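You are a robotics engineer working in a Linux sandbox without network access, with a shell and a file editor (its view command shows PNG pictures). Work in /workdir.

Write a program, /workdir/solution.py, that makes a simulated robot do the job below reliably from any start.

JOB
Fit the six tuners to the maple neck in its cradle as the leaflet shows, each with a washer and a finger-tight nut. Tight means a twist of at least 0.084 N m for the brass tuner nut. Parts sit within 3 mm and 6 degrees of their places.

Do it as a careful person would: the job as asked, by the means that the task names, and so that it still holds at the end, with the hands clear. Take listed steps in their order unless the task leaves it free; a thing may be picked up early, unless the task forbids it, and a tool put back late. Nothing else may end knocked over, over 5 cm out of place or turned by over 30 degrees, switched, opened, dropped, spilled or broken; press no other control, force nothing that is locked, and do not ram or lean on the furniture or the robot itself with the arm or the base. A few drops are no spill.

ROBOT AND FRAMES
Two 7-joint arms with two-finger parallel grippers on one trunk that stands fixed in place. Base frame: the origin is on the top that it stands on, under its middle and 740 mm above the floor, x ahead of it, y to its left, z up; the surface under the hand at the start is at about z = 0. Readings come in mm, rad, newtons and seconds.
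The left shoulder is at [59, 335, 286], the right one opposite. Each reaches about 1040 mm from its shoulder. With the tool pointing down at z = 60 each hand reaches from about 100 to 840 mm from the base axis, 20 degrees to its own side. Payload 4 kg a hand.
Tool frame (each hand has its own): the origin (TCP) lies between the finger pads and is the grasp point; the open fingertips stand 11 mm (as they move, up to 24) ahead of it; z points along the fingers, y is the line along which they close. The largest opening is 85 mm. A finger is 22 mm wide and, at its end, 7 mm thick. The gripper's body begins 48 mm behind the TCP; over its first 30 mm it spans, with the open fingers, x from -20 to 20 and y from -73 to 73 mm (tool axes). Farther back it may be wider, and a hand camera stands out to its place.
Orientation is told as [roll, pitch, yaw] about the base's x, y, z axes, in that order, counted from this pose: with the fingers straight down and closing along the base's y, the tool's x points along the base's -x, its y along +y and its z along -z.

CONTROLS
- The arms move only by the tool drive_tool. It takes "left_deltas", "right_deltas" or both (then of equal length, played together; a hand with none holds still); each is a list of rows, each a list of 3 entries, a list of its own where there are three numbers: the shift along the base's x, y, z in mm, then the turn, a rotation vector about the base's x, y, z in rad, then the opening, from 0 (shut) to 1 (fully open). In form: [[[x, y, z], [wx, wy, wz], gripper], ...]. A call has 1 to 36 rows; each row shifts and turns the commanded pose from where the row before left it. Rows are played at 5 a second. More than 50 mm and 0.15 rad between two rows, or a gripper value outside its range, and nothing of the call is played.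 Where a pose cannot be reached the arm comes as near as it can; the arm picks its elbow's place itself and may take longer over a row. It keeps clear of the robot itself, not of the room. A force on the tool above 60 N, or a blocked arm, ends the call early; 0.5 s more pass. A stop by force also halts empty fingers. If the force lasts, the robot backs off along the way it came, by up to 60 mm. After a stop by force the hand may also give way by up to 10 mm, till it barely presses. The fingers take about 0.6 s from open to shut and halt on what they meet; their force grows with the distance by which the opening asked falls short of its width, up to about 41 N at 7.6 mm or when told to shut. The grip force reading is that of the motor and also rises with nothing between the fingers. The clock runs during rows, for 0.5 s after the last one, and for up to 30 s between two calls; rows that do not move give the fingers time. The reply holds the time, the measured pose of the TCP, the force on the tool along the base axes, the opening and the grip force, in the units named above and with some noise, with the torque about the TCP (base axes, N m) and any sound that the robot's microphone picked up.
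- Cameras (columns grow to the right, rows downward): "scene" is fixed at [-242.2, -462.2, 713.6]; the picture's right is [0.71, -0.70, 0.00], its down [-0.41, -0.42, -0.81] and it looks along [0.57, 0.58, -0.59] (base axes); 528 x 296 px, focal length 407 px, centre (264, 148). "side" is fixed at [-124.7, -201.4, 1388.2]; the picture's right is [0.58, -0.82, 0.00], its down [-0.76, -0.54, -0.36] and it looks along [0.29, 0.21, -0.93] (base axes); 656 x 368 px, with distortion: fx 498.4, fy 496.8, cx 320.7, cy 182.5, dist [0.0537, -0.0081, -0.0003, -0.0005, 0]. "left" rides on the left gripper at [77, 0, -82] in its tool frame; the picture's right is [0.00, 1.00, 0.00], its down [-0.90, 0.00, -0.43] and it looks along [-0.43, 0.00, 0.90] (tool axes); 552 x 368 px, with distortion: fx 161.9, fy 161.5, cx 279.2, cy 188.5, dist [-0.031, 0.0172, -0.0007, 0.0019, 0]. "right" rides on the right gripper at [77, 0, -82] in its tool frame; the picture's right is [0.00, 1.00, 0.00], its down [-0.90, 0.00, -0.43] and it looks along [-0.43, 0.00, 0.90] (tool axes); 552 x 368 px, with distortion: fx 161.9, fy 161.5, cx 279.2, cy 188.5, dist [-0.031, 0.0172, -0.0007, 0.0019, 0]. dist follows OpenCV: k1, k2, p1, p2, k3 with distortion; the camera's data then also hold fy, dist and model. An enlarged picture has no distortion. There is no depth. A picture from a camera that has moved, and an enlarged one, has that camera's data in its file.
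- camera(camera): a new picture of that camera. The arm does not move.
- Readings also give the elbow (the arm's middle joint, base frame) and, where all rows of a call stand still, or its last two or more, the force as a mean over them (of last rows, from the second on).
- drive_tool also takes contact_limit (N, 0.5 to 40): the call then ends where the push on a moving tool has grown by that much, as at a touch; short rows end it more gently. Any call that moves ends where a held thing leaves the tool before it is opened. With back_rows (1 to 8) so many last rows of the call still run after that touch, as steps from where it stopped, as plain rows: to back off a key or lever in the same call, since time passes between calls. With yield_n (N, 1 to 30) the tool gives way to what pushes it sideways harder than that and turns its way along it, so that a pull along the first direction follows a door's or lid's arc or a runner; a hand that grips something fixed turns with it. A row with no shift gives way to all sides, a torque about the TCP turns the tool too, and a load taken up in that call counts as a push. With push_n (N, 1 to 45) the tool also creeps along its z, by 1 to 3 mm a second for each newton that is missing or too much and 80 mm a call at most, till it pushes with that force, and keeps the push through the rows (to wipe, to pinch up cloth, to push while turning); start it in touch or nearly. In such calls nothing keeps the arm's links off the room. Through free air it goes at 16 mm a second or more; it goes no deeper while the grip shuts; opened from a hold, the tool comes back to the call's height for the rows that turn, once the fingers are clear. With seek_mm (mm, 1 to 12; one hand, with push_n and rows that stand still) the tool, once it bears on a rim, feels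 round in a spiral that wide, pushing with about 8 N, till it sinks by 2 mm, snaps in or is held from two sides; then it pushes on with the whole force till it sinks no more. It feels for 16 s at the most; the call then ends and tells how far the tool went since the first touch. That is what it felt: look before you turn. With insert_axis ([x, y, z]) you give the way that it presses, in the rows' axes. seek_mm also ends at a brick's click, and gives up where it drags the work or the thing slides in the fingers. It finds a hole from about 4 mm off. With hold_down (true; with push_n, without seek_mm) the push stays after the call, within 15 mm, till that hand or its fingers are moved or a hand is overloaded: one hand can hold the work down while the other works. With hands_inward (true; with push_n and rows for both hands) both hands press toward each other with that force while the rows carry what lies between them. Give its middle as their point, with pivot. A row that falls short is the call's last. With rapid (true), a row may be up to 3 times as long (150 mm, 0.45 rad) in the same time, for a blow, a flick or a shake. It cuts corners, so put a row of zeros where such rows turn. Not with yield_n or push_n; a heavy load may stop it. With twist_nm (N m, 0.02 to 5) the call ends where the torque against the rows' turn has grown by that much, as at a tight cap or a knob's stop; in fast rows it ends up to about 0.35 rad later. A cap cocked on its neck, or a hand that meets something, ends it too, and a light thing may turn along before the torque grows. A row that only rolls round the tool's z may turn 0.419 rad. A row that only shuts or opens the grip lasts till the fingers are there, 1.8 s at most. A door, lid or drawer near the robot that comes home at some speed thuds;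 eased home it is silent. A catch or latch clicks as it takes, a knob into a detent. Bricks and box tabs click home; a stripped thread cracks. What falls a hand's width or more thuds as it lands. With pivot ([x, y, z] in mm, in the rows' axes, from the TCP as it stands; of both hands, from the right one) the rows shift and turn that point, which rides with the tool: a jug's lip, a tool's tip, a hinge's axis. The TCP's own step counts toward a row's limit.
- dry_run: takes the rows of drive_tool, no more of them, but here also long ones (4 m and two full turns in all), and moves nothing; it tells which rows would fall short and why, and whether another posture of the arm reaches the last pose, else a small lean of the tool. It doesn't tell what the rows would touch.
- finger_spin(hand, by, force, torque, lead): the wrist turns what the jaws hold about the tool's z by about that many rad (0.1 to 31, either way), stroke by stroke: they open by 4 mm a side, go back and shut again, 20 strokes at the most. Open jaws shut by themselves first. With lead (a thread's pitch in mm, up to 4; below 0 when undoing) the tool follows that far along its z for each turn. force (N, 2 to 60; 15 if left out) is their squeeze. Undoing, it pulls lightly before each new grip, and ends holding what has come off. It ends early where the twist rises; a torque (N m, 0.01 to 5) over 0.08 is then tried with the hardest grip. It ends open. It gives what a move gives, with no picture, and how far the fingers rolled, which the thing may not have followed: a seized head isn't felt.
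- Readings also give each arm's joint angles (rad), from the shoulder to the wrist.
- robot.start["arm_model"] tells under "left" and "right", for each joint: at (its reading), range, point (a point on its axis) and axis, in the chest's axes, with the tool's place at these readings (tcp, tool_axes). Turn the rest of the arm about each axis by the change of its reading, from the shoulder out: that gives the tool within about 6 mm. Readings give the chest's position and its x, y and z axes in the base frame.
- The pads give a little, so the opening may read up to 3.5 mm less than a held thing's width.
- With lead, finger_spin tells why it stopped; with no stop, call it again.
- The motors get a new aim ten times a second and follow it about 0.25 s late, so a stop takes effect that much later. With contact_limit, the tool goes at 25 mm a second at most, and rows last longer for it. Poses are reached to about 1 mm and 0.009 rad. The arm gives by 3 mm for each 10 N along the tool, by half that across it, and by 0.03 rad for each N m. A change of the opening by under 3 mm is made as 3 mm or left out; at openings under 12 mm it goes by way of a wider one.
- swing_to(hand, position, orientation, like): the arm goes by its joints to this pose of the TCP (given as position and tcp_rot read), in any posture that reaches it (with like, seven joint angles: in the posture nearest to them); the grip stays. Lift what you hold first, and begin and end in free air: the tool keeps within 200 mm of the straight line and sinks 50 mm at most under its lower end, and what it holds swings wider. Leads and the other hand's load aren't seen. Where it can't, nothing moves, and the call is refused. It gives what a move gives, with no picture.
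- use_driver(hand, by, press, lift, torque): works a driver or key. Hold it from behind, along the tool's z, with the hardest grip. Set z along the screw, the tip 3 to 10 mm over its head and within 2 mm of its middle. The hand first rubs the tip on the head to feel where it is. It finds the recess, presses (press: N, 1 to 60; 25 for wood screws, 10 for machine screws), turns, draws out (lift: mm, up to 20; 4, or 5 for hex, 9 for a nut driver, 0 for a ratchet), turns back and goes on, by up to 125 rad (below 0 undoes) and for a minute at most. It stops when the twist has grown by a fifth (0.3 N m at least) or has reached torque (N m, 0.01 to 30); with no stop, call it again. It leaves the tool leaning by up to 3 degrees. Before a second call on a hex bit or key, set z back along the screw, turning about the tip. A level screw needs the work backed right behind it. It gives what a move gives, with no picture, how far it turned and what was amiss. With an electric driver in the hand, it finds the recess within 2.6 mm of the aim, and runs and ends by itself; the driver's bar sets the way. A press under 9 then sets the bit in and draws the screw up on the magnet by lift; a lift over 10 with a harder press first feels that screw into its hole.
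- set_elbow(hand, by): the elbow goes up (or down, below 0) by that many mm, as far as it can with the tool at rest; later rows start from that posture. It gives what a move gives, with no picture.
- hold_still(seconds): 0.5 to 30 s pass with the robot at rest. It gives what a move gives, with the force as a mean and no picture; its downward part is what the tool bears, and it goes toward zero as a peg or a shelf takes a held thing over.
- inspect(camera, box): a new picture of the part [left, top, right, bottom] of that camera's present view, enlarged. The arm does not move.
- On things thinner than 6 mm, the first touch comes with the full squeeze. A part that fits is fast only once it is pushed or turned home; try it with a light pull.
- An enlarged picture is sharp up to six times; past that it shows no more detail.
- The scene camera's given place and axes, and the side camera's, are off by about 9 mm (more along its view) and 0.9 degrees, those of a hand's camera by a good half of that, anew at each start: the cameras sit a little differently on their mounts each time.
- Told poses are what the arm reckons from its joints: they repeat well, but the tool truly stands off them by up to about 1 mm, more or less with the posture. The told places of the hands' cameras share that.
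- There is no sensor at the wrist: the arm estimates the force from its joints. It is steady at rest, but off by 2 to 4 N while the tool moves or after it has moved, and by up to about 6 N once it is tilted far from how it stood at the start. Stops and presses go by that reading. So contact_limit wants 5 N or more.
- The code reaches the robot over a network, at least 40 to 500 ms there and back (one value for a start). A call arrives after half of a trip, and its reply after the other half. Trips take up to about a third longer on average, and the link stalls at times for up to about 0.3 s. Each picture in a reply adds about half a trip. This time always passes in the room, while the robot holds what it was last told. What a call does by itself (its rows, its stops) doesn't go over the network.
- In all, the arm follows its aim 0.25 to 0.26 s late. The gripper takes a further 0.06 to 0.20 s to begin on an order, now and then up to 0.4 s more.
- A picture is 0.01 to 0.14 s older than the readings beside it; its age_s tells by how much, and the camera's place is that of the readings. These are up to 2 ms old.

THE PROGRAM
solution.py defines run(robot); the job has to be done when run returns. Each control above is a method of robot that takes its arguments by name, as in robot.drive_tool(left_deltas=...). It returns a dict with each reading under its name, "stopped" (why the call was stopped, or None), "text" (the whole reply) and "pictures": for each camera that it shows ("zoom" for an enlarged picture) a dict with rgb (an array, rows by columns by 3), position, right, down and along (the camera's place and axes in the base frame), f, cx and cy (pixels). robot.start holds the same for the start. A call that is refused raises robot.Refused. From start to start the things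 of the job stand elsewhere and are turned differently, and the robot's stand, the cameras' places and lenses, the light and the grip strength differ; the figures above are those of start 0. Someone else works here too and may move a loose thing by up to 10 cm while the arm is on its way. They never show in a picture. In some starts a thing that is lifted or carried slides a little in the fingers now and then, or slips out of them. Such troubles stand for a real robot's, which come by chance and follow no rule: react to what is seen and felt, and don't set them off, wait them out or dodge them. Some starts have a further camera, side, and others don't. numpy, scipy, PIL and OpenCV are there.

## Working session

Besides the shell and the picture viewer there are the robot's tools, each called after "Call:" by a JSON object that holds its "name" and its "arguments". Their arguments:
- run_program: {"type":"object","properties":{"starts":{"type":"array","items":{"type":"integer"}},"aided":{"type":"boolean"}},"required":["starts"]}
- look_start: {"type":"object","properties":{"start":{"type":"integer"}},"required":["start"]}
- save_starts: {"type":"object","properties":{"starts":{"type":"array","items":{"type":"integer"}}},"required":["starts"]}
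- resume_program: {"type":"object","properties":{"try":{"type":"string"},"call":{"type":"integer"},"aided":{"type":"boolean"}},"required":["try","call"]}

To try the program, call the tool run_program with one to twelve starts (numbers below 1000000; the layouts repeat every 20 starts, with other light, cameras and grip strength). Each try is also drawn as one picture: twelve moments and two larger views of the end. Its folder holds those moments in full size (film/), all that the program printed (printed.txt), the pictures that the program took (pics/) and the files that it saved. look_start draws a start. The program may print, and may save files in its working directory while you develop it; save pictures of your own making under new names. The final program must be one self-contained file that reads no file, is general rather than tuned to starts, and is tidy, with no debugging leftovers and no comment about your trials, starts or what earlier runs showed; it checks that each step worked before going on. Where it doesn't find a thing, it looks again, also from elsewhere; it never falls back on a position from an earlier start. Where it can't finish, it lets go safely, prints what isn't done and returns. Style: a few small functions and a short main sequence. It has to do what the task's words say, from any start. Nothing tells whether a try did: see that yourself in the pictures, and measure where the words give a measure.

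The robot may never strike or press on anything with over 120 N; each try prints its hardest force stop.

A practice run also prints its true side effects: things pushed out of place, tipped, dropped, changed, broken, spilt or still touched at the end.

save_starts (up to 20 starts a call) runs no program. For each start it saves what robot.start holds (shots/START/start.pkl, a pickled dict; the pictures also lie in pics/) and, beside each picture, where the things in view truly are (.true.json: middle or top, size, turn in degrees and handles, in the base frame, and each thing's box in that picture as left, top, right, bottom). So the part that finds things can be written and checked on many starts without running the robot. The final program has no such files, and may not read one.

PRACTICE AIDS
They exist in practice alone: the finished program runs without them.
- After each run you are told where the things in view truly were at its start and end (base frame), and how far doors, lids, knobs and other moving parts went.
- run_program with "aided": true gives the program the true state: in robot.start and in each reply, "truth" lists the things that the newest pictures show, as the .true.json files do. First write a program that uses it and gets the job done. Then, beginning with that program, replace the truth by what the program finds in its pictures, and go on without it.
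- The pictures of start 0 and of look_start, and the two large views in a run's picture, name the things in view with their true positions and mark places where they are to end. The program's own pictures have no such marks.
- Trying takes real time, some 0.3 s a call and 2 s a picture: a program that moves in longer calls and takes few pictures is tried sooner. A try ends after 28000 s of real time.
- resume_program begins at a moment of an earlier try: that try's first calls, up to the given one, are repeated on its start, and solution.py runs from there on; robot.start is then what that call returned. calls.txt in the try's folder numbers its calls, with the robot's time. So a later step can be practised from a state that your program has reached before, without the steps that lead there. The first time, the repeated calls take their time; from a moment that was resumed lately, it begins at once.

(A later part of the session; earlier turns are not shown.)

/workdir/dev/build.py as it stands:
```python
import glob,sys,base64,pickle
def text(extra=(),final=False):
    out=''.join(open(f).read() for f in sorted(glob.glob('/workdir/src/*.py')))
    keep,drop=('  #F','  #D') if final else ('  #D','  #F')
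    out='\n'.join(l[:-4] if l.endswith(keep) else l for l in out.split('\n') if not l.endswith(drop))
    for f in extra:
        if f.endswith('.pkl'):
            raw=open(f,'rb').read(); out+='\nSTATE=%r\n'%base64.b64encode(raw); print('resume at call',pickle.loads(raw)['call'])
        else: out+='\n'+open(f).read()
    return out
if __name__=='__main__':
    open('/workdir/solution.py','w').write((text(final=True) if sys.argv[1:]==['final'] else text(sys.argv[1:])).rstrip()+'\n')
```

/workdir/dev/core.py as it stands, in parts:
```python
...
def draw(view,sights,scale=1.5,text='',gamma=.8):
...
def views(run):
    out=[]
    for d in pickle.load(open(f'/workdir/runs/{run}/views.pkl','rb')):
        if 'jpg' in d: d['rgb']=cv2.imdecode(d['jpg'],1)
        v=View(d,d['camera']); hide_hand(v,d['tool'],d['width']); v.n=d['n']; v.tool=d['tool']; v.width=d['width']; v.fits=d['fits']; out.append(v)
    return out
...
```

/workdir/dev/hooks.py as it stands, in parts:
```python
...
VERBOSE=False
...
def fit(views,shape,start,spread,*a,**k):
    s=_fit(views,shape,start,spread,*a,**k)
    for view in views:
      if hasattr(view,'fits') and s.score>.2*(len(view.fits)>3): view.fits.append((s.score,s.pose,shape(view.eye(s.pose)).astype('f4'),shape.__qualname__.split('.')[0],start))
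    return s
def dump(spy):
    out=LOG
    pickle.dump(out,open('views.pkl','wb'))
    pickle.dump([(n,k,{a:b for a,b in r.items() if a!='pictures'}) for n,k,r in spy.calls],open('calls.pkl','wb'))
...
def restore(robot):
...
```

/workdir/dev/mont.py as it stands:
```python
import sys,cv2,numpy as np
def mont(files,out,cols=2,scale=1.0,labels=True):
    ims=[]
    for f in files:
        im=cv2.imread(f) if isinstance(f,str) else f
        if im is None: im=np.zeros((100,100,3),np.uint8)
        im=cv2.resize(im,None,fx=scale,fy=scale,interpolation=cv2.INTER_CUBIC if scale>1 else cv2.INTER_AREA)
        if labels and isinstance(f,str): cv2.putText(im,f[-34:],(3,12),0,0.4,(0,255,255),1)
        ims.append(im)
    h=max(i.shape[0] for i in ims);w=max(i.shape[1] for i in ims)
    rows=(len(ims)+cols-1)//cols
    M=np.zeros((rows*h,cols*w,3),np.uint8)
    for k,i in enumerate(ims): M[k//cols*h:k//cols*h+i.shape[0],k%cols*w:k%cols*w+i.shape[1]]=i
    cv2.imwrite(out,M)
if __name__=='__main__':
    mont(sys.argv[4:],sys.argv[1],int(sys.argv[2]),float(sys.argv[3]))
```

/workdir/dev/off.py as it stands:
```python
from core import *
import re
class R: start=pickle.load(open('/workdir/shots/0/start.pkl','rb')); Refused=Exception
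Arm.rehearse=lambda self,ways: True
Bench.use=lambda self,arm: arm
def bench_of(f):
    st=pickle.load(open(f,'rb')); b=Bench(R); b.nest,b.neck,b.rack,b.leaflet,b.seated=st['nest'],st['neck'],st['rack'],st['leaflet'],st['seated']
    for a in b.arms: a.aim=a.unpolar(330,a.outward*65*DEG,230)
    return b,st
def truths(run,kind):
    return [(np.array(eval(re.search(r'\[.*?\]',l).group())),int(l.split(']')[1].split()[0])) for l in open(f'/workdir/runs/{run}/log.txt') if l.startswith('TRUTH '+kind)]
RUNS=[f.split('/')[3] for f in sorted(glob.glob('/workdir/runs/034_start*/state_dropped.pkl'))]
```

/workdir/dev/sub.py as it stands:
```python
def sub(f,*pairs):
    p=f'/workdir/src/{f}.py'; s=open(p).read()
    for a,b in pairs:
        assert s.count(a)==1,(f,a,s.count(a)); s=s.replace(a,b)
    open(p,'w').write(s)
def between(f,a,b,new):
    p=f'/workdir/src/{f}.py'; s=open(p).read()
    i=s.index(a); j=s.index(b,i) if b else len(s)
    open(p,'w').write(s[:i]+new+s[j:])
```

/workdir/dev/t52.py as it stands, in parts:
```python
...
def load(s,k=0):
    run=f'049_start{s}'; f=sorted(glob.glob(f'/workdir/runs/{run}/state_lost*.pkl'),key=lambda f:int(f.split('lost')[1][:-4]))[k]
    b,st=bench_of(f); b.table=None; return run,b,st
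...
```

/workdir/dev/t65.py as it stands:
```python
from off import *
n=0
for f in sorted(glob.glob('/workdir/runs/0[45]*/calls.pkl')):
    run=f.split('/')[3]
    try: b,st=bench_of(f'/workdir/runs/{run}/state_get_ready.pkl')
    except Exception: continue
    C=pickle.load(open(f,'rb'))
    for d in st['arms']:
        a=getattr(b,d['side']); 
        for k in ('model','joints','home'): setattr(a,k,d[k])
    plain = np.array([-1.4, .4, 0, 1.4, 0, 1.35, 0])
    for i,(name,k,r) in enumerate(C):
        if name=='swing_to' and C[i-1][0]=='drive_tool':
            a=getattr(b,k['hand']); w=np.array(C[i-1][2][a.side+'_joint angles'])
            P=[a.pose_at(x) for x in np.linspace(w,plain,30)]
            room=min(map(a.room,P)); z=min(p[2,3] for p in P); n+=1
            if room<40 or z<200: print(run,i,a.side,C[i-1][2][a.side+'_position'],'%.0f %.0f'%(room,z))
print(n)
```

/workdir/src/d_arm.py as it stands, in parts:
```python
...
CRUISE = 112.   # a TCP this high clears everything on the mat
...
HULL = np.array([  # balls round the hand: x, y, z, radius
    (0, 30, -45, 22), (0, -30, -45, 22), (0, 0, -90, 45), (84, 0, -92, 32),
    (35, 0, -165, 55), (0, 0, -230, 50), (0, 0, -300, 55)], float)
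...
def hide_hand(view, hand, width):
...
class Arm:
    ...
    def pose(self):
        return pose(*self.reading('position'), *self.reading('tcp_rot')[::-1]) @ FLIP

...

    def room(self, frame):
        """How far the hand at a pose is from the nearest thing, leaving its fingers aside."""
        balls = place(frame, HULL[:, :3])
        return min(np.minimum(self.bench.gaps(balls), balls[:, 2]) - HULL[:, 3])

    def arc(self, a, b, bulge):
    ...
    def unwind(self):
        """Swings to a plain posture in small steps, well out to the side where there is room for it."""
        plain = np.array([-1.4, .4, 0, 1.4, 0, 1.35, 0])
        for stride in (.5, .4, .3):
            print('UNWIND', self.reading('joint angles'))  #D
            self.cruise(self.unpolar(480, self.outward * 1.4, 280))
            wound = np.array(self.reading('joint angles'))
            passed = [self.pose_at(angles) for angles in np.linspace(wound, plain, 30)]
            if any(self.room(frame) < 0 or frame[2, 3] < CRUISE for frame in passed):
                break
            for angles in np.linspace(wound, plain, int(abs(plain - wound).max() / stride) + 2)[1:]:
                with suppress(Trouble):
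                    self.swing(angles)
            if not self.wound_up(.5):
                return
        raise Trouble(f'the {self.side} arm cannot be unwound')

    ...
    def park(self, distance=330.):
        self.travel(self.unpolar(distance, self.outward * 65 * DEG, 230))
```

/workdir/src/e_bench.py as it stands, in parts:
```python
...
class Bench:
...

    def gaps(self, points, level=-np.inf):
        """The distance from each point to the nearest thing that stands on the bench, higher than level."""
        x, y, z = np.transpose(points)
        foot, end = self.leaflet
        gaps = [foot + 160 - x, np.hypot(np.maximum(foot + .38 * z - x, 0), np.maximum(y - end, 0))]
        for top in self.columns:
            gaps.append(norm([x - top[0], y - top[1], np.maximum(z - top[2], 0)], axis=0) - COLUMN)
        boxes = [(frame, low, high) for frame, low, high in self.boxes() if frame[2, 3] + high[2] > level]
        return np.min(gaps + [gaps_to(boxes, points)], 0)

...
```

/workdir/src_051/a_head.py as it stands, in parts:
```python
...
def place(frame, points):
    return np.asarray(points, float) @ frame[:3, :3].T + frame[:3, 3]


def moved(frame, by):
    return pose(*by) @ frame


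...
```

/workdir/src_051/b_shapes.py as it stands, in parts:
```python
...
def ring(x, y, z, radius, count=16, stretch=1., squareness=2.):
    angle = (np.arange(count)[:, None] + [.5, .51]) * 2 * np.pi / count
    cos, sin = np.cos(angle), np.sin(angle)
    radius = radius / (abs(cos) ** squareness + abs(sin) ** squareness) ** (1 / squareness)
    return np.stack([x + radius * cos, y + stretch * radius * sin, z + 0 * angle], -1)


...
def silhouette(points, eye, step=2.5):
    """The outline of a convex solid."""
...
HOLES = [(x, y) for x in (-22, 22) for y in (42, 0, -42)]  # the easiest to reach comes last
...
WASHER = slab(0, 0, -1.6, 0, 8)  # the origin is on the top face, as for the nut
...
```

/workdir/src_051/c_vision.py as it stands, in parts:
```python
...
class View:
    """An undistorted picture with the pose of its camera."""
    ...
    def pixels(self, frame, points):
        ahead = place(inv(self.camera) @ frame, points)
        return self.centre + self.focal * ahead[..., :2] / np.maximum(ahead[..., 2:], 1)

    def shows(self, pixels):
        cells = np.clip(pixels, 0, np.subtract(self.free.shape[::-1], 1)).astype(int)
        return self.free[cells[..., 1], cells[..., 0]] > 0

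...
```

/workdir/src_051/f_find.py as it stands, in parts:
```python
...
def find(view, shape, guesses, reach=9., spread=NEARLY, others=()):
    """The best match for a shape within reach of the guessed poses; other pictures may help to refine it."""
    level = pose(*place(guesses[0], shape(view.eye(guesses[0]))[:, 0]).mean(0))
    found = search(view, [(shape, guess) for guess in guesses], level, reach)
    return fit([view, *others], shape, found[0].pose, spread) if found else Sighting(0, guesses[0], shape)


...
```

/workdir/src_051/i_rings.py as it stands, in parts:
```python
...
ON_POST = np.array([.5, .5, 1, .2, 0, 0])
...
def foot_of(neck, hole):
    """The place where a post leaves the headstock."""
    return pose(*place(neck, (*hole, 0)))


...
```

View /workdir/view/a.png

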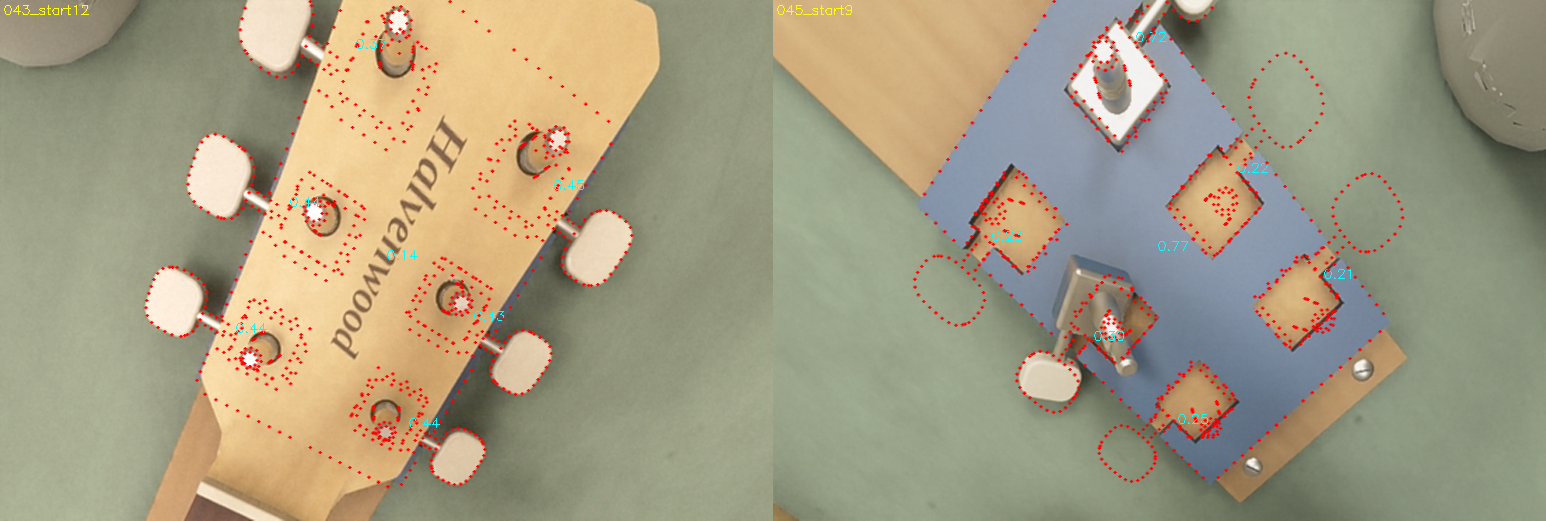

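```bash
cd /workdir/dev; cat > p61.py <<'E'
from sub import *
sub('d_arm',
('''    def room(self, frame):
        """How far the hand at a pose is from the nearest thing, leaving its fingers aside."""
        balls = place(frame, HULL[:, :3])
        return min(np.minimum(self.bench.gaps(balls), balls[:, 2]) - HULL[:, 3])
''','''    def room(self, frame, **options):
        """How far the hand at a pose is from the nearest thing, leaving its fingers aside."""
        balls = place(frame, HULL[:, :3])
        return min(np.minimum(self.bench.gaps(balls, **options), balls[:, 2]) - HULL[:, 3])
'''),
("if any(self.room(frame) < 0 or frame[2, 3] < CRUISE for frame in passed):","if any(self.room(frame, columns=False) < 0 or frame[2, 3] < CRUISE - 12 for frame in passed):"))
sub('e_bench',
("def gaps(self, points, level=-np.inf):","def gaps(self, points, level=-np.inf, columns=True):"),
("for top in self.columns:","for top in self.columns if columns else ():"))
E
python3 p61.py; sed -i 's/room=min(map(a.room,P))/room=min(a.room(p,columns=False) for p in P)/; s/room<40 or z<200/room<40 or z<105/' t65.py; python3 t65.py | cut -c1-150
cat > e60.py <<'E'
def main(robot):
    b=restore(robot); b.right.aim=b.right.pose; b.right.opening=26; b.left.aim=b.left.pose
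    global VERBOSE; VERBOSE=True
    b.right.park(); print('Tr parked',b.right.pose[:3,3])
E
cd ..; python3 dev/build.py dev/hooks.py runs/052_start48/state_get_ready.pkl dev/e60.py
```

```text
043_start0 648 left [-47.6, 93.5, 200.6] 8 200
043_start0 661 left [6.8, -84.2, 199.9] -27 199
043_start0 713 left [-57.2, -279.1, 200.0] -81 201
043_start0 727 left [22.8, -61.6, 200.4] -20 200
043_start0 828 left [-31.2, 86.2, 199.6] 32 199
043_start0 933 left [-31.0, 86.5, 201.3] 32 201
043_start0 1040 left [-31.4, 86.8, 200.1] 31 200
043_start0 1140 left [-30.5, 86.3, 199.7] 31 200
043_start0 1246 left [-31.5, 86.1, 199.4] 31 199
043_start0 1349 left [-30.0, 86.8, 199.1] 31 199
043_start0 1456 left [-30.5, 86.4, 199.6] 32 200
043_start0 1562 left [-30.1, 86.3, 199.4] 31 199
043_start0 1672 left [-30.8, 86.0, 200.3] 32 200
043_start12 470 left [-81.1, -69.4, 199.7] -14 196
043_start12 625 left [10.2, 74.8, 203.8] 14 204
043_start12 664 left [12.7, 74.8, 205.3] 14 205
043_start12 724 left [-186.2, -61.7, 280.7] -10 221
043_start12 817 left [0.5, -54.3, 201.5] 2 184
043_start13 854 right [373.3, -132.5, 155.1] -25 155
043_start16 458 left [14.0, -3.4, 204.4] 9 204
043_start16 572 left [26.5, -48.3, 200.4] -32 197
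043_start16 683 left [7.7, 74.8, 204.6] 9 204
043_start16 775 left [14.1, -2.5, 203.9] 8 204
043_start16 790 left [-84.7, -70.9, 199.6] -32 199
043_start9 314 left [-36.1, 71.9, 199.9] 8 200
043_start9 327 left [-59.4, -101.8, 199.8] -9 196
043_start9 416 left [9.5, -61.3, 200.1] 2 199
043_start9 543 left [-151.6, 53.7, 199.8] 26 200
043_start9 592 left [-181.4, -56.8, 199.9] -11 170
043_start9 625 left [-81.1, -241.8, 199.8] -37 200
043_start9 642 left [-36.7, -71.5, 200.8] -6 201
044_start0 550 left [7.7, 74.7, 203.6] 13 203
044_start10 551 left [34.4, 14.7, 199.6] -19 200
044_start10 865 left [33.4, 13.9, 199.7] -21 199
044_start10 1053 left [32.0, 12.2, 199.6] -13 200
044_start17 919 left [-95.7, -70.4, 185.3] -26 185
044_start8 240 left [-15.0, 78.5, 200.2] 18 200
044_start8 528 left [3.1, 77.5, 225.4] 31 226
044_start8 570 left [10.6, 75.1, 205.0] 14 205
045_start0 212 right [119.0, 162.7, 113.1] -15 114
045_start0 484 left [-14.5, -88.4, 200.3] -16 195
045_start0 605 left [6.8, -61.2, 199.5] -22 199
045_start0 760 left [9.1, 74.4, 204.2] 13 204
045_start0 793 left [37.3, 2.6, 201.5] 11 179
045_start0 813 left [-87.5, -67.5, 219.9] -25 214
045_start10 523 left [11.2, 74.0, 204.7] 2 205
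045_start5 333 left [-134.5, -61.6, 200.5] -0 190
045_start8 672 left [-117.3, -69.8, 279.6] -18 274
045_start8 1154 left [46.6, -0.3, 201.8] 4 202
047_start10 506 left [-204.3, -41.5, 199.1] -50 167
047_start16 543 right [241.4, 244.6, 87.2] -134 87
047_start8 337 left [3.3, -62.4, 199.9] -3 200
047_start8 374 left [28.9, -11.6, 199.3] 8 199
047_start8 403 left [-93.3, -76.4, 199.2] -16 194
048_start0 819 left [-47.6, 93.9, 200.4] 19 200
048_start0 928 left [-129.6, 739.8, 22.7] -32 22
048_start4 944 left [-36.6, -73.5, 197.2] -26 197
049_start10 900 left [35.0, -28.4, 196.3] -32 197
049_start6 470 left [-0.5, -234.5, 199.4] -25 199
049_start6 483 left [-45.8, -64.0, 200.5] 35 200
049_start6 558 left [-171.7, -58.1, 199.8] 11 170
052_start48 125 right [188.1, 336.7, 129.5] -100 130
480
resume at call 47
```

Call:
{"name": "resume_program", "arguments": {"try": "052_start48", "call": 122, "aided": true}}

```text
start 48: the program ran to its end; ended at 315 s after 6 calls; force stops 0; side effects: none; picture: runs/053_start48/film.png
truly, at the start (base frame, mm): fretted maple neck middle [424.0, 68.0, 15.0], turned -90.0 degrees; bass side tuner middle [460.0, 490.0, 22.0], turned 12.0 degrees; tuner washer middle [305.0, 126.0, 21.0], turned -92.0 degrees; bass side tuner middle [188.0, 550.0, 22.0], turned 75.0 degrees; tuner washer middle [304.0, 86.0, 21.0], turned -92.0 degrees; bass side tuner middle [273.0, 521.0, 22.0], turned 19.0 degrees; tuner washer middle [303.0, 46.0, 21.0], turned -92.0 degrees; treble side tuner middle [326.0, 271.0, 22.0], turned -42.0 degrees; tuner washer middle [301.0, 6.0, 21.0], turned -92.0 degrees; treble side tuner middle [104.0, 197.0, 22.0], turned -146.0 degrees; tuner washer middle [300.0, -34.0, 21.0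], turned -92.0 degrees; treble side tuner middle [229.0, 439.0, 22.0], turned -47.0 degrees; tuner washer middle [299.0, -74.0, 21.0], turned -92.0 degrees; brass tuner nut middle [347.0, 125.0, 23.0], turned -92.0 degrees; brass tuner nut middle [346.0, 85.0, 23.0], turned -92.0 degrees; brass tuner nut middle [345.0, 45.0, 23.0], turned -92.0 degrees
truly, at the end (base frame, mm): fretted maple neck middle [424.0, 68.0, 15.0], turned -90.0 degrees; bass side tuner middle [460.0, 490.0, 22.0], turned 12.0 degrees; tuner washer middle [305.0, 126.0, 21.0], turned -92.0 degrees; bass side tuner middle [188.0, 550.0, 22.0], turned 75.0 degrees; tuner washer middle [304.0, 86.0, 21.0], turned -92.0 degrees; bass side tuner middle [273.0, 521.0, 22.0], turned 19.0 degrees; tuner washer middle [303.0, 46.0, 21.0], turned -92.0 degrees; treble side tuner middle [167.0, 336.0, 36.0], turned -90.0 degrees; tuner washer middle [301.0, 6.0, 21.0], turned -92.0 degrees; treble side tuner middle [167.0, 252.0, 36.0], turned -90.0 degrees; tuner washer middle [300.0, -34.0, 21.0], turned -92.0 degrees; treble side tuner middle [229.0, 439.0, 22.0], turned -47.0 degrees; tuner washer middle [299.0, -74.0, 21.0], turned -92.0 degrees; brass tuner nut middle [347.0, 125.0, 23.0], turned -92.0 degrees; brass tuner nut middle [346.0, 85.0, 23.0], turned -92.0 degrees; brass tuner nut middle [345.0, 45.0, 23.0], turned -92.0 degrees
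Tr parked [ 199.8 -629.3  230.1]
real 8 calls 6 MB 90
```

```bash
cd /workdir/dev; grep -v "^    \[" ../runs/053_start48/log.txt | sed -E "s/'F'.*'w'//" | cut -c1-200; cat > margins.py <<'E'
import re,sys,glob,collections,numpy as np
S=collections.defaultdict(list)
for f in sorted(sum((glob.glob(f'/workdir/runs/{r}_start*/log.txt') for r in sys.argv[1:]),[])):
    phase='survey'; run=f.split('/')[3]
    for l in open(f):
        if l.startswith('saved'): phase={'get_ready':'tuner','fit_tuners':'neck','fit_neck':'washer','fit_washers':'nut','fit_nuts':'tight'}.get(l.split()[1],'end')
        m=re.match(r'\s*(pick|in hand|set|again|neck near|neck|nest|count: nest|washer on post|nut on post|hunt) (-?\d\.\d\d)( \d\.\d\d)?',l)
        if m:
            S[phase,m[1]].append((float(m[2]),run))
            if m[3]: S[phase,m[1]+'2'].append((float(m[3]),run))
        m=re.match(r'\s*(short|width) (-?\d+\.\d)',l)
        if m: S[phase,m[1]].append((float(m[2]),run))
for k,v in S.items():
    v.sort(); print(k,len(v),[(a,b[9:]) for a,b in v[:4]],'med',v[len(v)//2][0],'max',v[-1][0])
E
python3 margins.py 052 | cut -c1-200
```

```text
#1 drive_tool {'right_deltas': 36} t 291.8 ('r', [188.0, 336.7, 130.5], [0.005, 0.161, -0.78], , 25.5, 0.1) ['right hand out of reach, approached as far as the arm can: row 2 (row 2: the arm would mee
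BACK OFF [128.1   6.7]
#2 drive_tool {'right_deltas': 2} t 292.8 ('r', [238.3, 338.6, 129.9], [0.005, 0.161, -0.78], , 25.5, 0.1) []
#3 drive_tool {'right_deltas': 36} t 300.8 ('r', [317.7, -209.5, 164.6], [0.004, 0.101, -2.073], , 25.5, 0.0) []
#4 drive_tool {'right_deltas': 36} t 308.6 ('r', [295.9, -465.3, 200.9], [0.002, 0.04, 2.89], , 25.5, 0.0) []
#5 drive_tool {'right_deltas': 25} t 314.2 ('r', [199.1, -629.0, 224.9], [0.0, -0.004, 2.002], , 25.5, 0.0) []
#6 drive_tool {'right_deltas': 1} t 315.0 ('r', [199.8, -629.3, 230.1], [0.0, 0.0, 2.004], , 25.5, 0.1) []
Tr parked [ 199.8 -629.3  230.1]
('tuner', 'count: nest') 31 [(0.61, '23'), (0.62, '23'), (0.63, '23'), (0.64, '38')] med 0.74 max 0.81
('tuner', 'pick') 71 [(0.01, '26'), (0.04, '36'), (0.07, '49'), (0.09, '38')] med 0.6 max 0.72
('tuner', 'width') 67 [(7.6, '49'), (7.7, '40'), (8.0, '40'), (8.0, '40')] med 9.2 max 9.4
('tuner', 'in hand') 69 [(0.51, '49'), (0.51, '54'), (0.52, '26'), (0.53, '48')] med 0.63 max 0.77
('tuner', 'short') 68 [(1.3, '54'), (1.5, '45'), (1.6, '26'), (1.6, '45')] med 2.4 max 18.2
('tuner', 'set') 62 [(0.48, '23'), (0.5, '38'), (0.53, '36'), (0.54, '38')] med 0.66 max 0.78
('tuner', 'hunt') 26 [(0.54, '49'), (0.61, '49'), (0.64, '23'), (0.64, '26')] med 0.74 max 0.8
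('neck', 'again') 10 [(0.74, '38'), (0.76, '23'), (0.77, '36'), (0.78, '48')] med 0.79 max 0.89
('neck', 'again2') 10 [(0.83, '23'), (0.83, '36'), (0.83, '38'), (0.83, '49')] med 0.85 max 0.92
('neck', 'neck') 10 [(0.6, '36'), (0.74, '23'), (0.75, '26'), (0.76, '38')] med 0.8 max 0.84
('neck', 'nest') 10 [(0.59, '38'), (0.65, '26'), (0.66, '36'), (0.67, '23')] med 0.69 max 0.77
('neck', 'neck near') 10 [(0.82, '38'), (0.84, '36'), (0.85, '49'), (0.86, '23')] med 0.87 max 0.93
('neck', 'in hand') 33 [(0.77, '36'), (0.77, '36'), (0.78, '23'), (0.78, '26')] med 0.82 max 0.92
('neck', 'set') 10 [(0.58, '23'), (0.59, '38'), (0.62, '36'), (0.65, '26')] med 0.7 max 0.75
('neck', 'set2') 10 [(0.77, '23'), (0.77, '26'), (0.78, '36'), (0.8, '44')] med 0.81 max 0.85
('washer', 'again') 10 [(0.84, '38'), (0.85, '49'), (0.86, '26'), (0.86, '36')] med 0.87 max 0.94
('washer', 'again2') 10 [(0.81, '38'), (0.84, '36'), (0.85, '49'), (0.85, '54')] med 0.86 max 0.92
('washer', 'pick') 60 [(0.62, '36'), (0.63, '36'), (0.64, '36'), (0.65, '49')] med 0.74 max 0.81
('washer', 'width') 60 [(15.8, '23'), (15.8, '23'), (15.8, '23'), (15.8, '23')] med 16.0 max 16.0
('washer', 'in hand') 63 [(0.47, '36'), (0.49, '36'), (0.54, '36'), (0.55, '48')] med 0.65 max 0.83
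('washer', 'neck') 123 [(0.2, '23'), (0.27, '45'), (0.29, '23'), (0.3, '23')] med 0.54 max 0.77
('washer', 'short') 63 [(0.2, '26'), (0.2, '48'), (0.3, '26'), (0.3, '48')] med 0.9 max 14.4
('washer', 'washer on post') 60 [(0.33, '26'), (0.34, '26'), (0.35, '26'), (0.35, '49')] med 0.51 max 0.66
('nut', 'again') 10 [(0.83, '38'), (0.87, '36'), (0.88, '48'), (0.88, '49')] med 0.89 max 0.94
('nut', 'again2') 10 [(0.83, '38'), (0.85, '36'), (0.87, '49'), (0.87, '54')] med 0.88 max 0.92
('nut', 'pick') 60 [(0.58, '49'), (0.6, '48'), (0.61, '38'), (0.62, '38')] med 0.71 max 0.8
('nut', 'width') 60 [(12.7, '38'), (12.7, '38'), (12.7, '38'), (12.7, '38')] med 12.9 max 13.3
('nut', 'in hand') 61 [(0.49, '49'), (0.51, '49'), (0.54, '48'), (0.58, '48')] med 0.7 max 0.83
('nut', 'neck') 121 [(0.23, '23'), (0.27, '45'), (0.3, '23'), (0.31, '26')] med 0.53 max 0.73
('nut', 'short') 61 [(0.2, '40'), (0.3, '23'), (0.5, '23'), (0.5, '23')] med 0.9 max 10.2
('nut', 'nut on post') 60 [(0.55, '23'), (0.55, '23'), (0.55, '49'), (0.56, '23')] med 0.67 max 0.85
('tight', 'neck') 198 [(0.3, '36'), (0.3, '44'), (0.3, '45'), (0.31, '36')] med 0.46 max 0.68
('tight', 'nut on post') 198 [(0.42, '38'), (0.43, '38'), (0.43, '38'), (0.43, '48')] med 0.59 max 0.81
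```

```bash
cd /workdir/dev; cat > t68.py <<'E'
from core import *
from multiprocessing import Pool
def job(run):
    out=[]
    try:
        L=pickle.load(open(f'/workdir/runs/{run}/views.pkl','rb')); st=pickle.load(open(f'/workdir/runs/{run}/state_fit_neck.pkl','rb'))
        end=pickle.load(open(f'/workdir/runs/{run}/state_fit_washers.pkl','rb'))['call']
    except Exception: return out
    log=open(f'/workdir/runs/{run}/log.txt').read()
    if 'Setback' in log.split('saved fit_neck')[1].split('saved fit_washers')[0]: return out
    k=0
    for d in L:
        names=[f[3] for f in d['fits']]
        if not st['call']<d['n']<end or names[:1]!=['posts_shape'] or names.count('washer_shape')<1: continue
        out.append((run,d['n'],{a:d[a] for a in d if a!='fits'},st['neck'],k)); k+=1
    return out if k==6 else []
runs=[f.split('/')[3] for f in sorted(glob.glob('/workdir/runs/05[02]*/views.pkl')+glob.glob('/workdir/runs/04[0-7]*/views.pkl'))]
D=sum(map(job,runs),[]); pickle.dump(D,open('onpost.pkl','wb')); print(len(D))
def ev(x):
    run,n,d,neck,k=x
    d=dict(d); d['rgb']=cv2.imdecode(d['jpg'],1); v=View(d,d['camera']); hide_hand(v,d['tool'],d['width'])
    s=find(v,posts_shape,[neck],4); shift=(s.pose-neck)[:3,3]*(s.score>.25); o=[]
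    for j,hole in enumerate(HOLES):
        foot=moved(foot_of(neck,hole),shift)
        if v.shows(v.pixels(foot,ring(0,0,1.6,8))[:,0]).mean()<.8: continue
        best=max((fit([v],washer_shape,foot@pose(0,0,1.6+z),ON_POST,1) for z in (0,4,8)),key=score_of)
        o.append((run,n,j==k,j<=k,best.score,(best.pose-foot)[2,3]))
    return o
R=sum(Pool(2).map(ev,D),[])
for own,lab in ((1,1),(0,1),(0,0)):
    A=[r for r in R if r[2]==own and r[3]==lab]; print(own,lab,len(A),np.percentile([r[4] for r in A],[0,1,5,50,95,99,100]))
print([(r[0],r[1],round(float(r[4]),2)) for r in sorted(R,key=lambda r:r[4]) if r[2]][:10])
print([(r[0],r[1],round(float(r[4]),2)) for r in sorted(R,key=lambda r:-r[4]) if not r[3]][:10])
E
OMP_NUM_THREADS=1 python3 t68.py | cut -c1-400
```

```text
96
1 1 96 [0.33 0.34 0.38 0.52 0.6  0.63 0.66]
0 1 115 [0.31 0.32 0.35 0.47 0.67 0.83 0.83]
0 0 63 [0.09 0.09 0.1  0.16 0.21 0.22 0.23]
[('052_start26', 340, 0.33), ('052_start26', 324, 0.34), ('052_start26', 355, 0.35), ('052_start49', 431, 0.35), ('050_start27', 299, 0.37), ('052_start49', 415, 0.39), ('052_start26', 278, 0.4), ('050_start20', 341, 0.41), ('050_start27', 314, 0.42), ('052_start36', 377, 0.42)]
[('052_start45', 229, 0.23), ('050_start27', 299, 0.22), ('052_start26', 278, 0.22), ('050_start20', 260, 0.21), ('052_start26', 293, 0.21), ('050_start20', 275, 0.2), ('052_start23', 423, 0.2), ('050_start33', 205, 0.2), ('050_start27', 299, 0.19), ('050_start33', 221, 0.19)]
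```

```bash
cd /workdir/dev; cat > t69.py <<'E'
from core import *
from multiprocessing import Pool
D=pickle.load(open('onpost.pkl','rb'))
def rim(eye): return silhouette(WASHER, eye, 1.8)
def ev(x):
    run,n,d,neck,k=x
    d=dict(d); d['rgb']=cv2.imdecode(d['jpg'],1); v=View(d,d['camera']); hide_hand(v,d['tool'],d['width'])
    s=find(v,posts_shape,[neck],4); shift=(s.pose-neck)[:3,3]*(s.score>.25); o=[]
    for j,hole in enumerate(HOLES):
        foot=moved(foot_of(neck,hole),shift)
        if v.shows(v.pixels(foot,ring(0,0,1.6,8))[:,0]).mean()<.8: continue
        best=max((fit([v],rim,foot@pose(0,0,1.6+z),ON_POST,1) for z in (0,4,8)),key=score_of)
        o.append((run,n,j==k,j<=k,best.score,(best.pose-foot)[2,3]))
    return o
R=sum(Pool(2).map(ev,D),[])
for own,lab in ((1,1),(0,1),(0,0)):
    A=[r for r in R if r[2]==own and r[3]==lab]; print(own,lab,len(A),np.percentile([r[4] for r in A],[0,1,5,50,95,99,100]),np.percentile([r[5] for r in A],[0,5,50,95,100]))
print([(r[0],r[1],round(float(r[4]),2)) for r in sorted(R,key=lambda r:r[4]) if r[2]][:10])
print([(r[0],r[1],round(float(r[4]),2)) for r in sorted(R,key=lambda r:-r[4]) if not r[3]][:10])
ims=[]
for run,n,d,neck,k in D:
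    if (run,n) in (('052_start26',340),('052_start26',324),('052_start49',431),('050_start27',299)):
        d=dict(d); d['rgb']=cv2.imdecode(d['jpg'],1); v=View(d,d['camera']); ims.append(draw(v,[],1.3,run))
cv2.imwrite('../view/a.png',np.vstack([np.hstack(ims[:2]),np.hstack(ims[2:4])]))
E
OMP_NUM_THREADS=1 python3 t69.py | cut -c1-400
```

```text
1 1 96 [0.33 0.34 0.37 0.56 0.67 0.72 0.73] [0.43 0.92 1.57 2.17 4.06]
0 1 115 [0.28 0.3  0.33 0.45 0.73 0.89 0.9 ] [0.84 1.03 1.62 3.69 4.6 ]
0 0 63 [0.06 0.07 0.08 0.12 0.15 0.15 0.15] [4.89 5.07 5.95 8.1  9.8 ]
[('052_start49', 431, 0.33), ('052_start26', 355, 0.34), ('052_start26', 340, 0.34), ('050_start27', 299, 0.34), ('052_start26', 324, 0.35), ('052_start49', 415, 0.38), ('052_start26', 278, 0.38), ('050_start29', 289, 0.43), ('050_start20', 310, 0.44), ('050_start27', 314, 0.45)]
[('050_start27', 299, 0.15), ('050_start20', 260, 0.15), ('050_start27', 299, 0.15), ('052_start40', 271, 0.15), ('050_start27', 299, 0.14), ('050_start33', 221, 0.14), ('052_start26', 278, 0.14), ('052_start45', 244, 0.14), ('052_start44', 229, 0.14), ('050_start27', 314, 0.14)]
```

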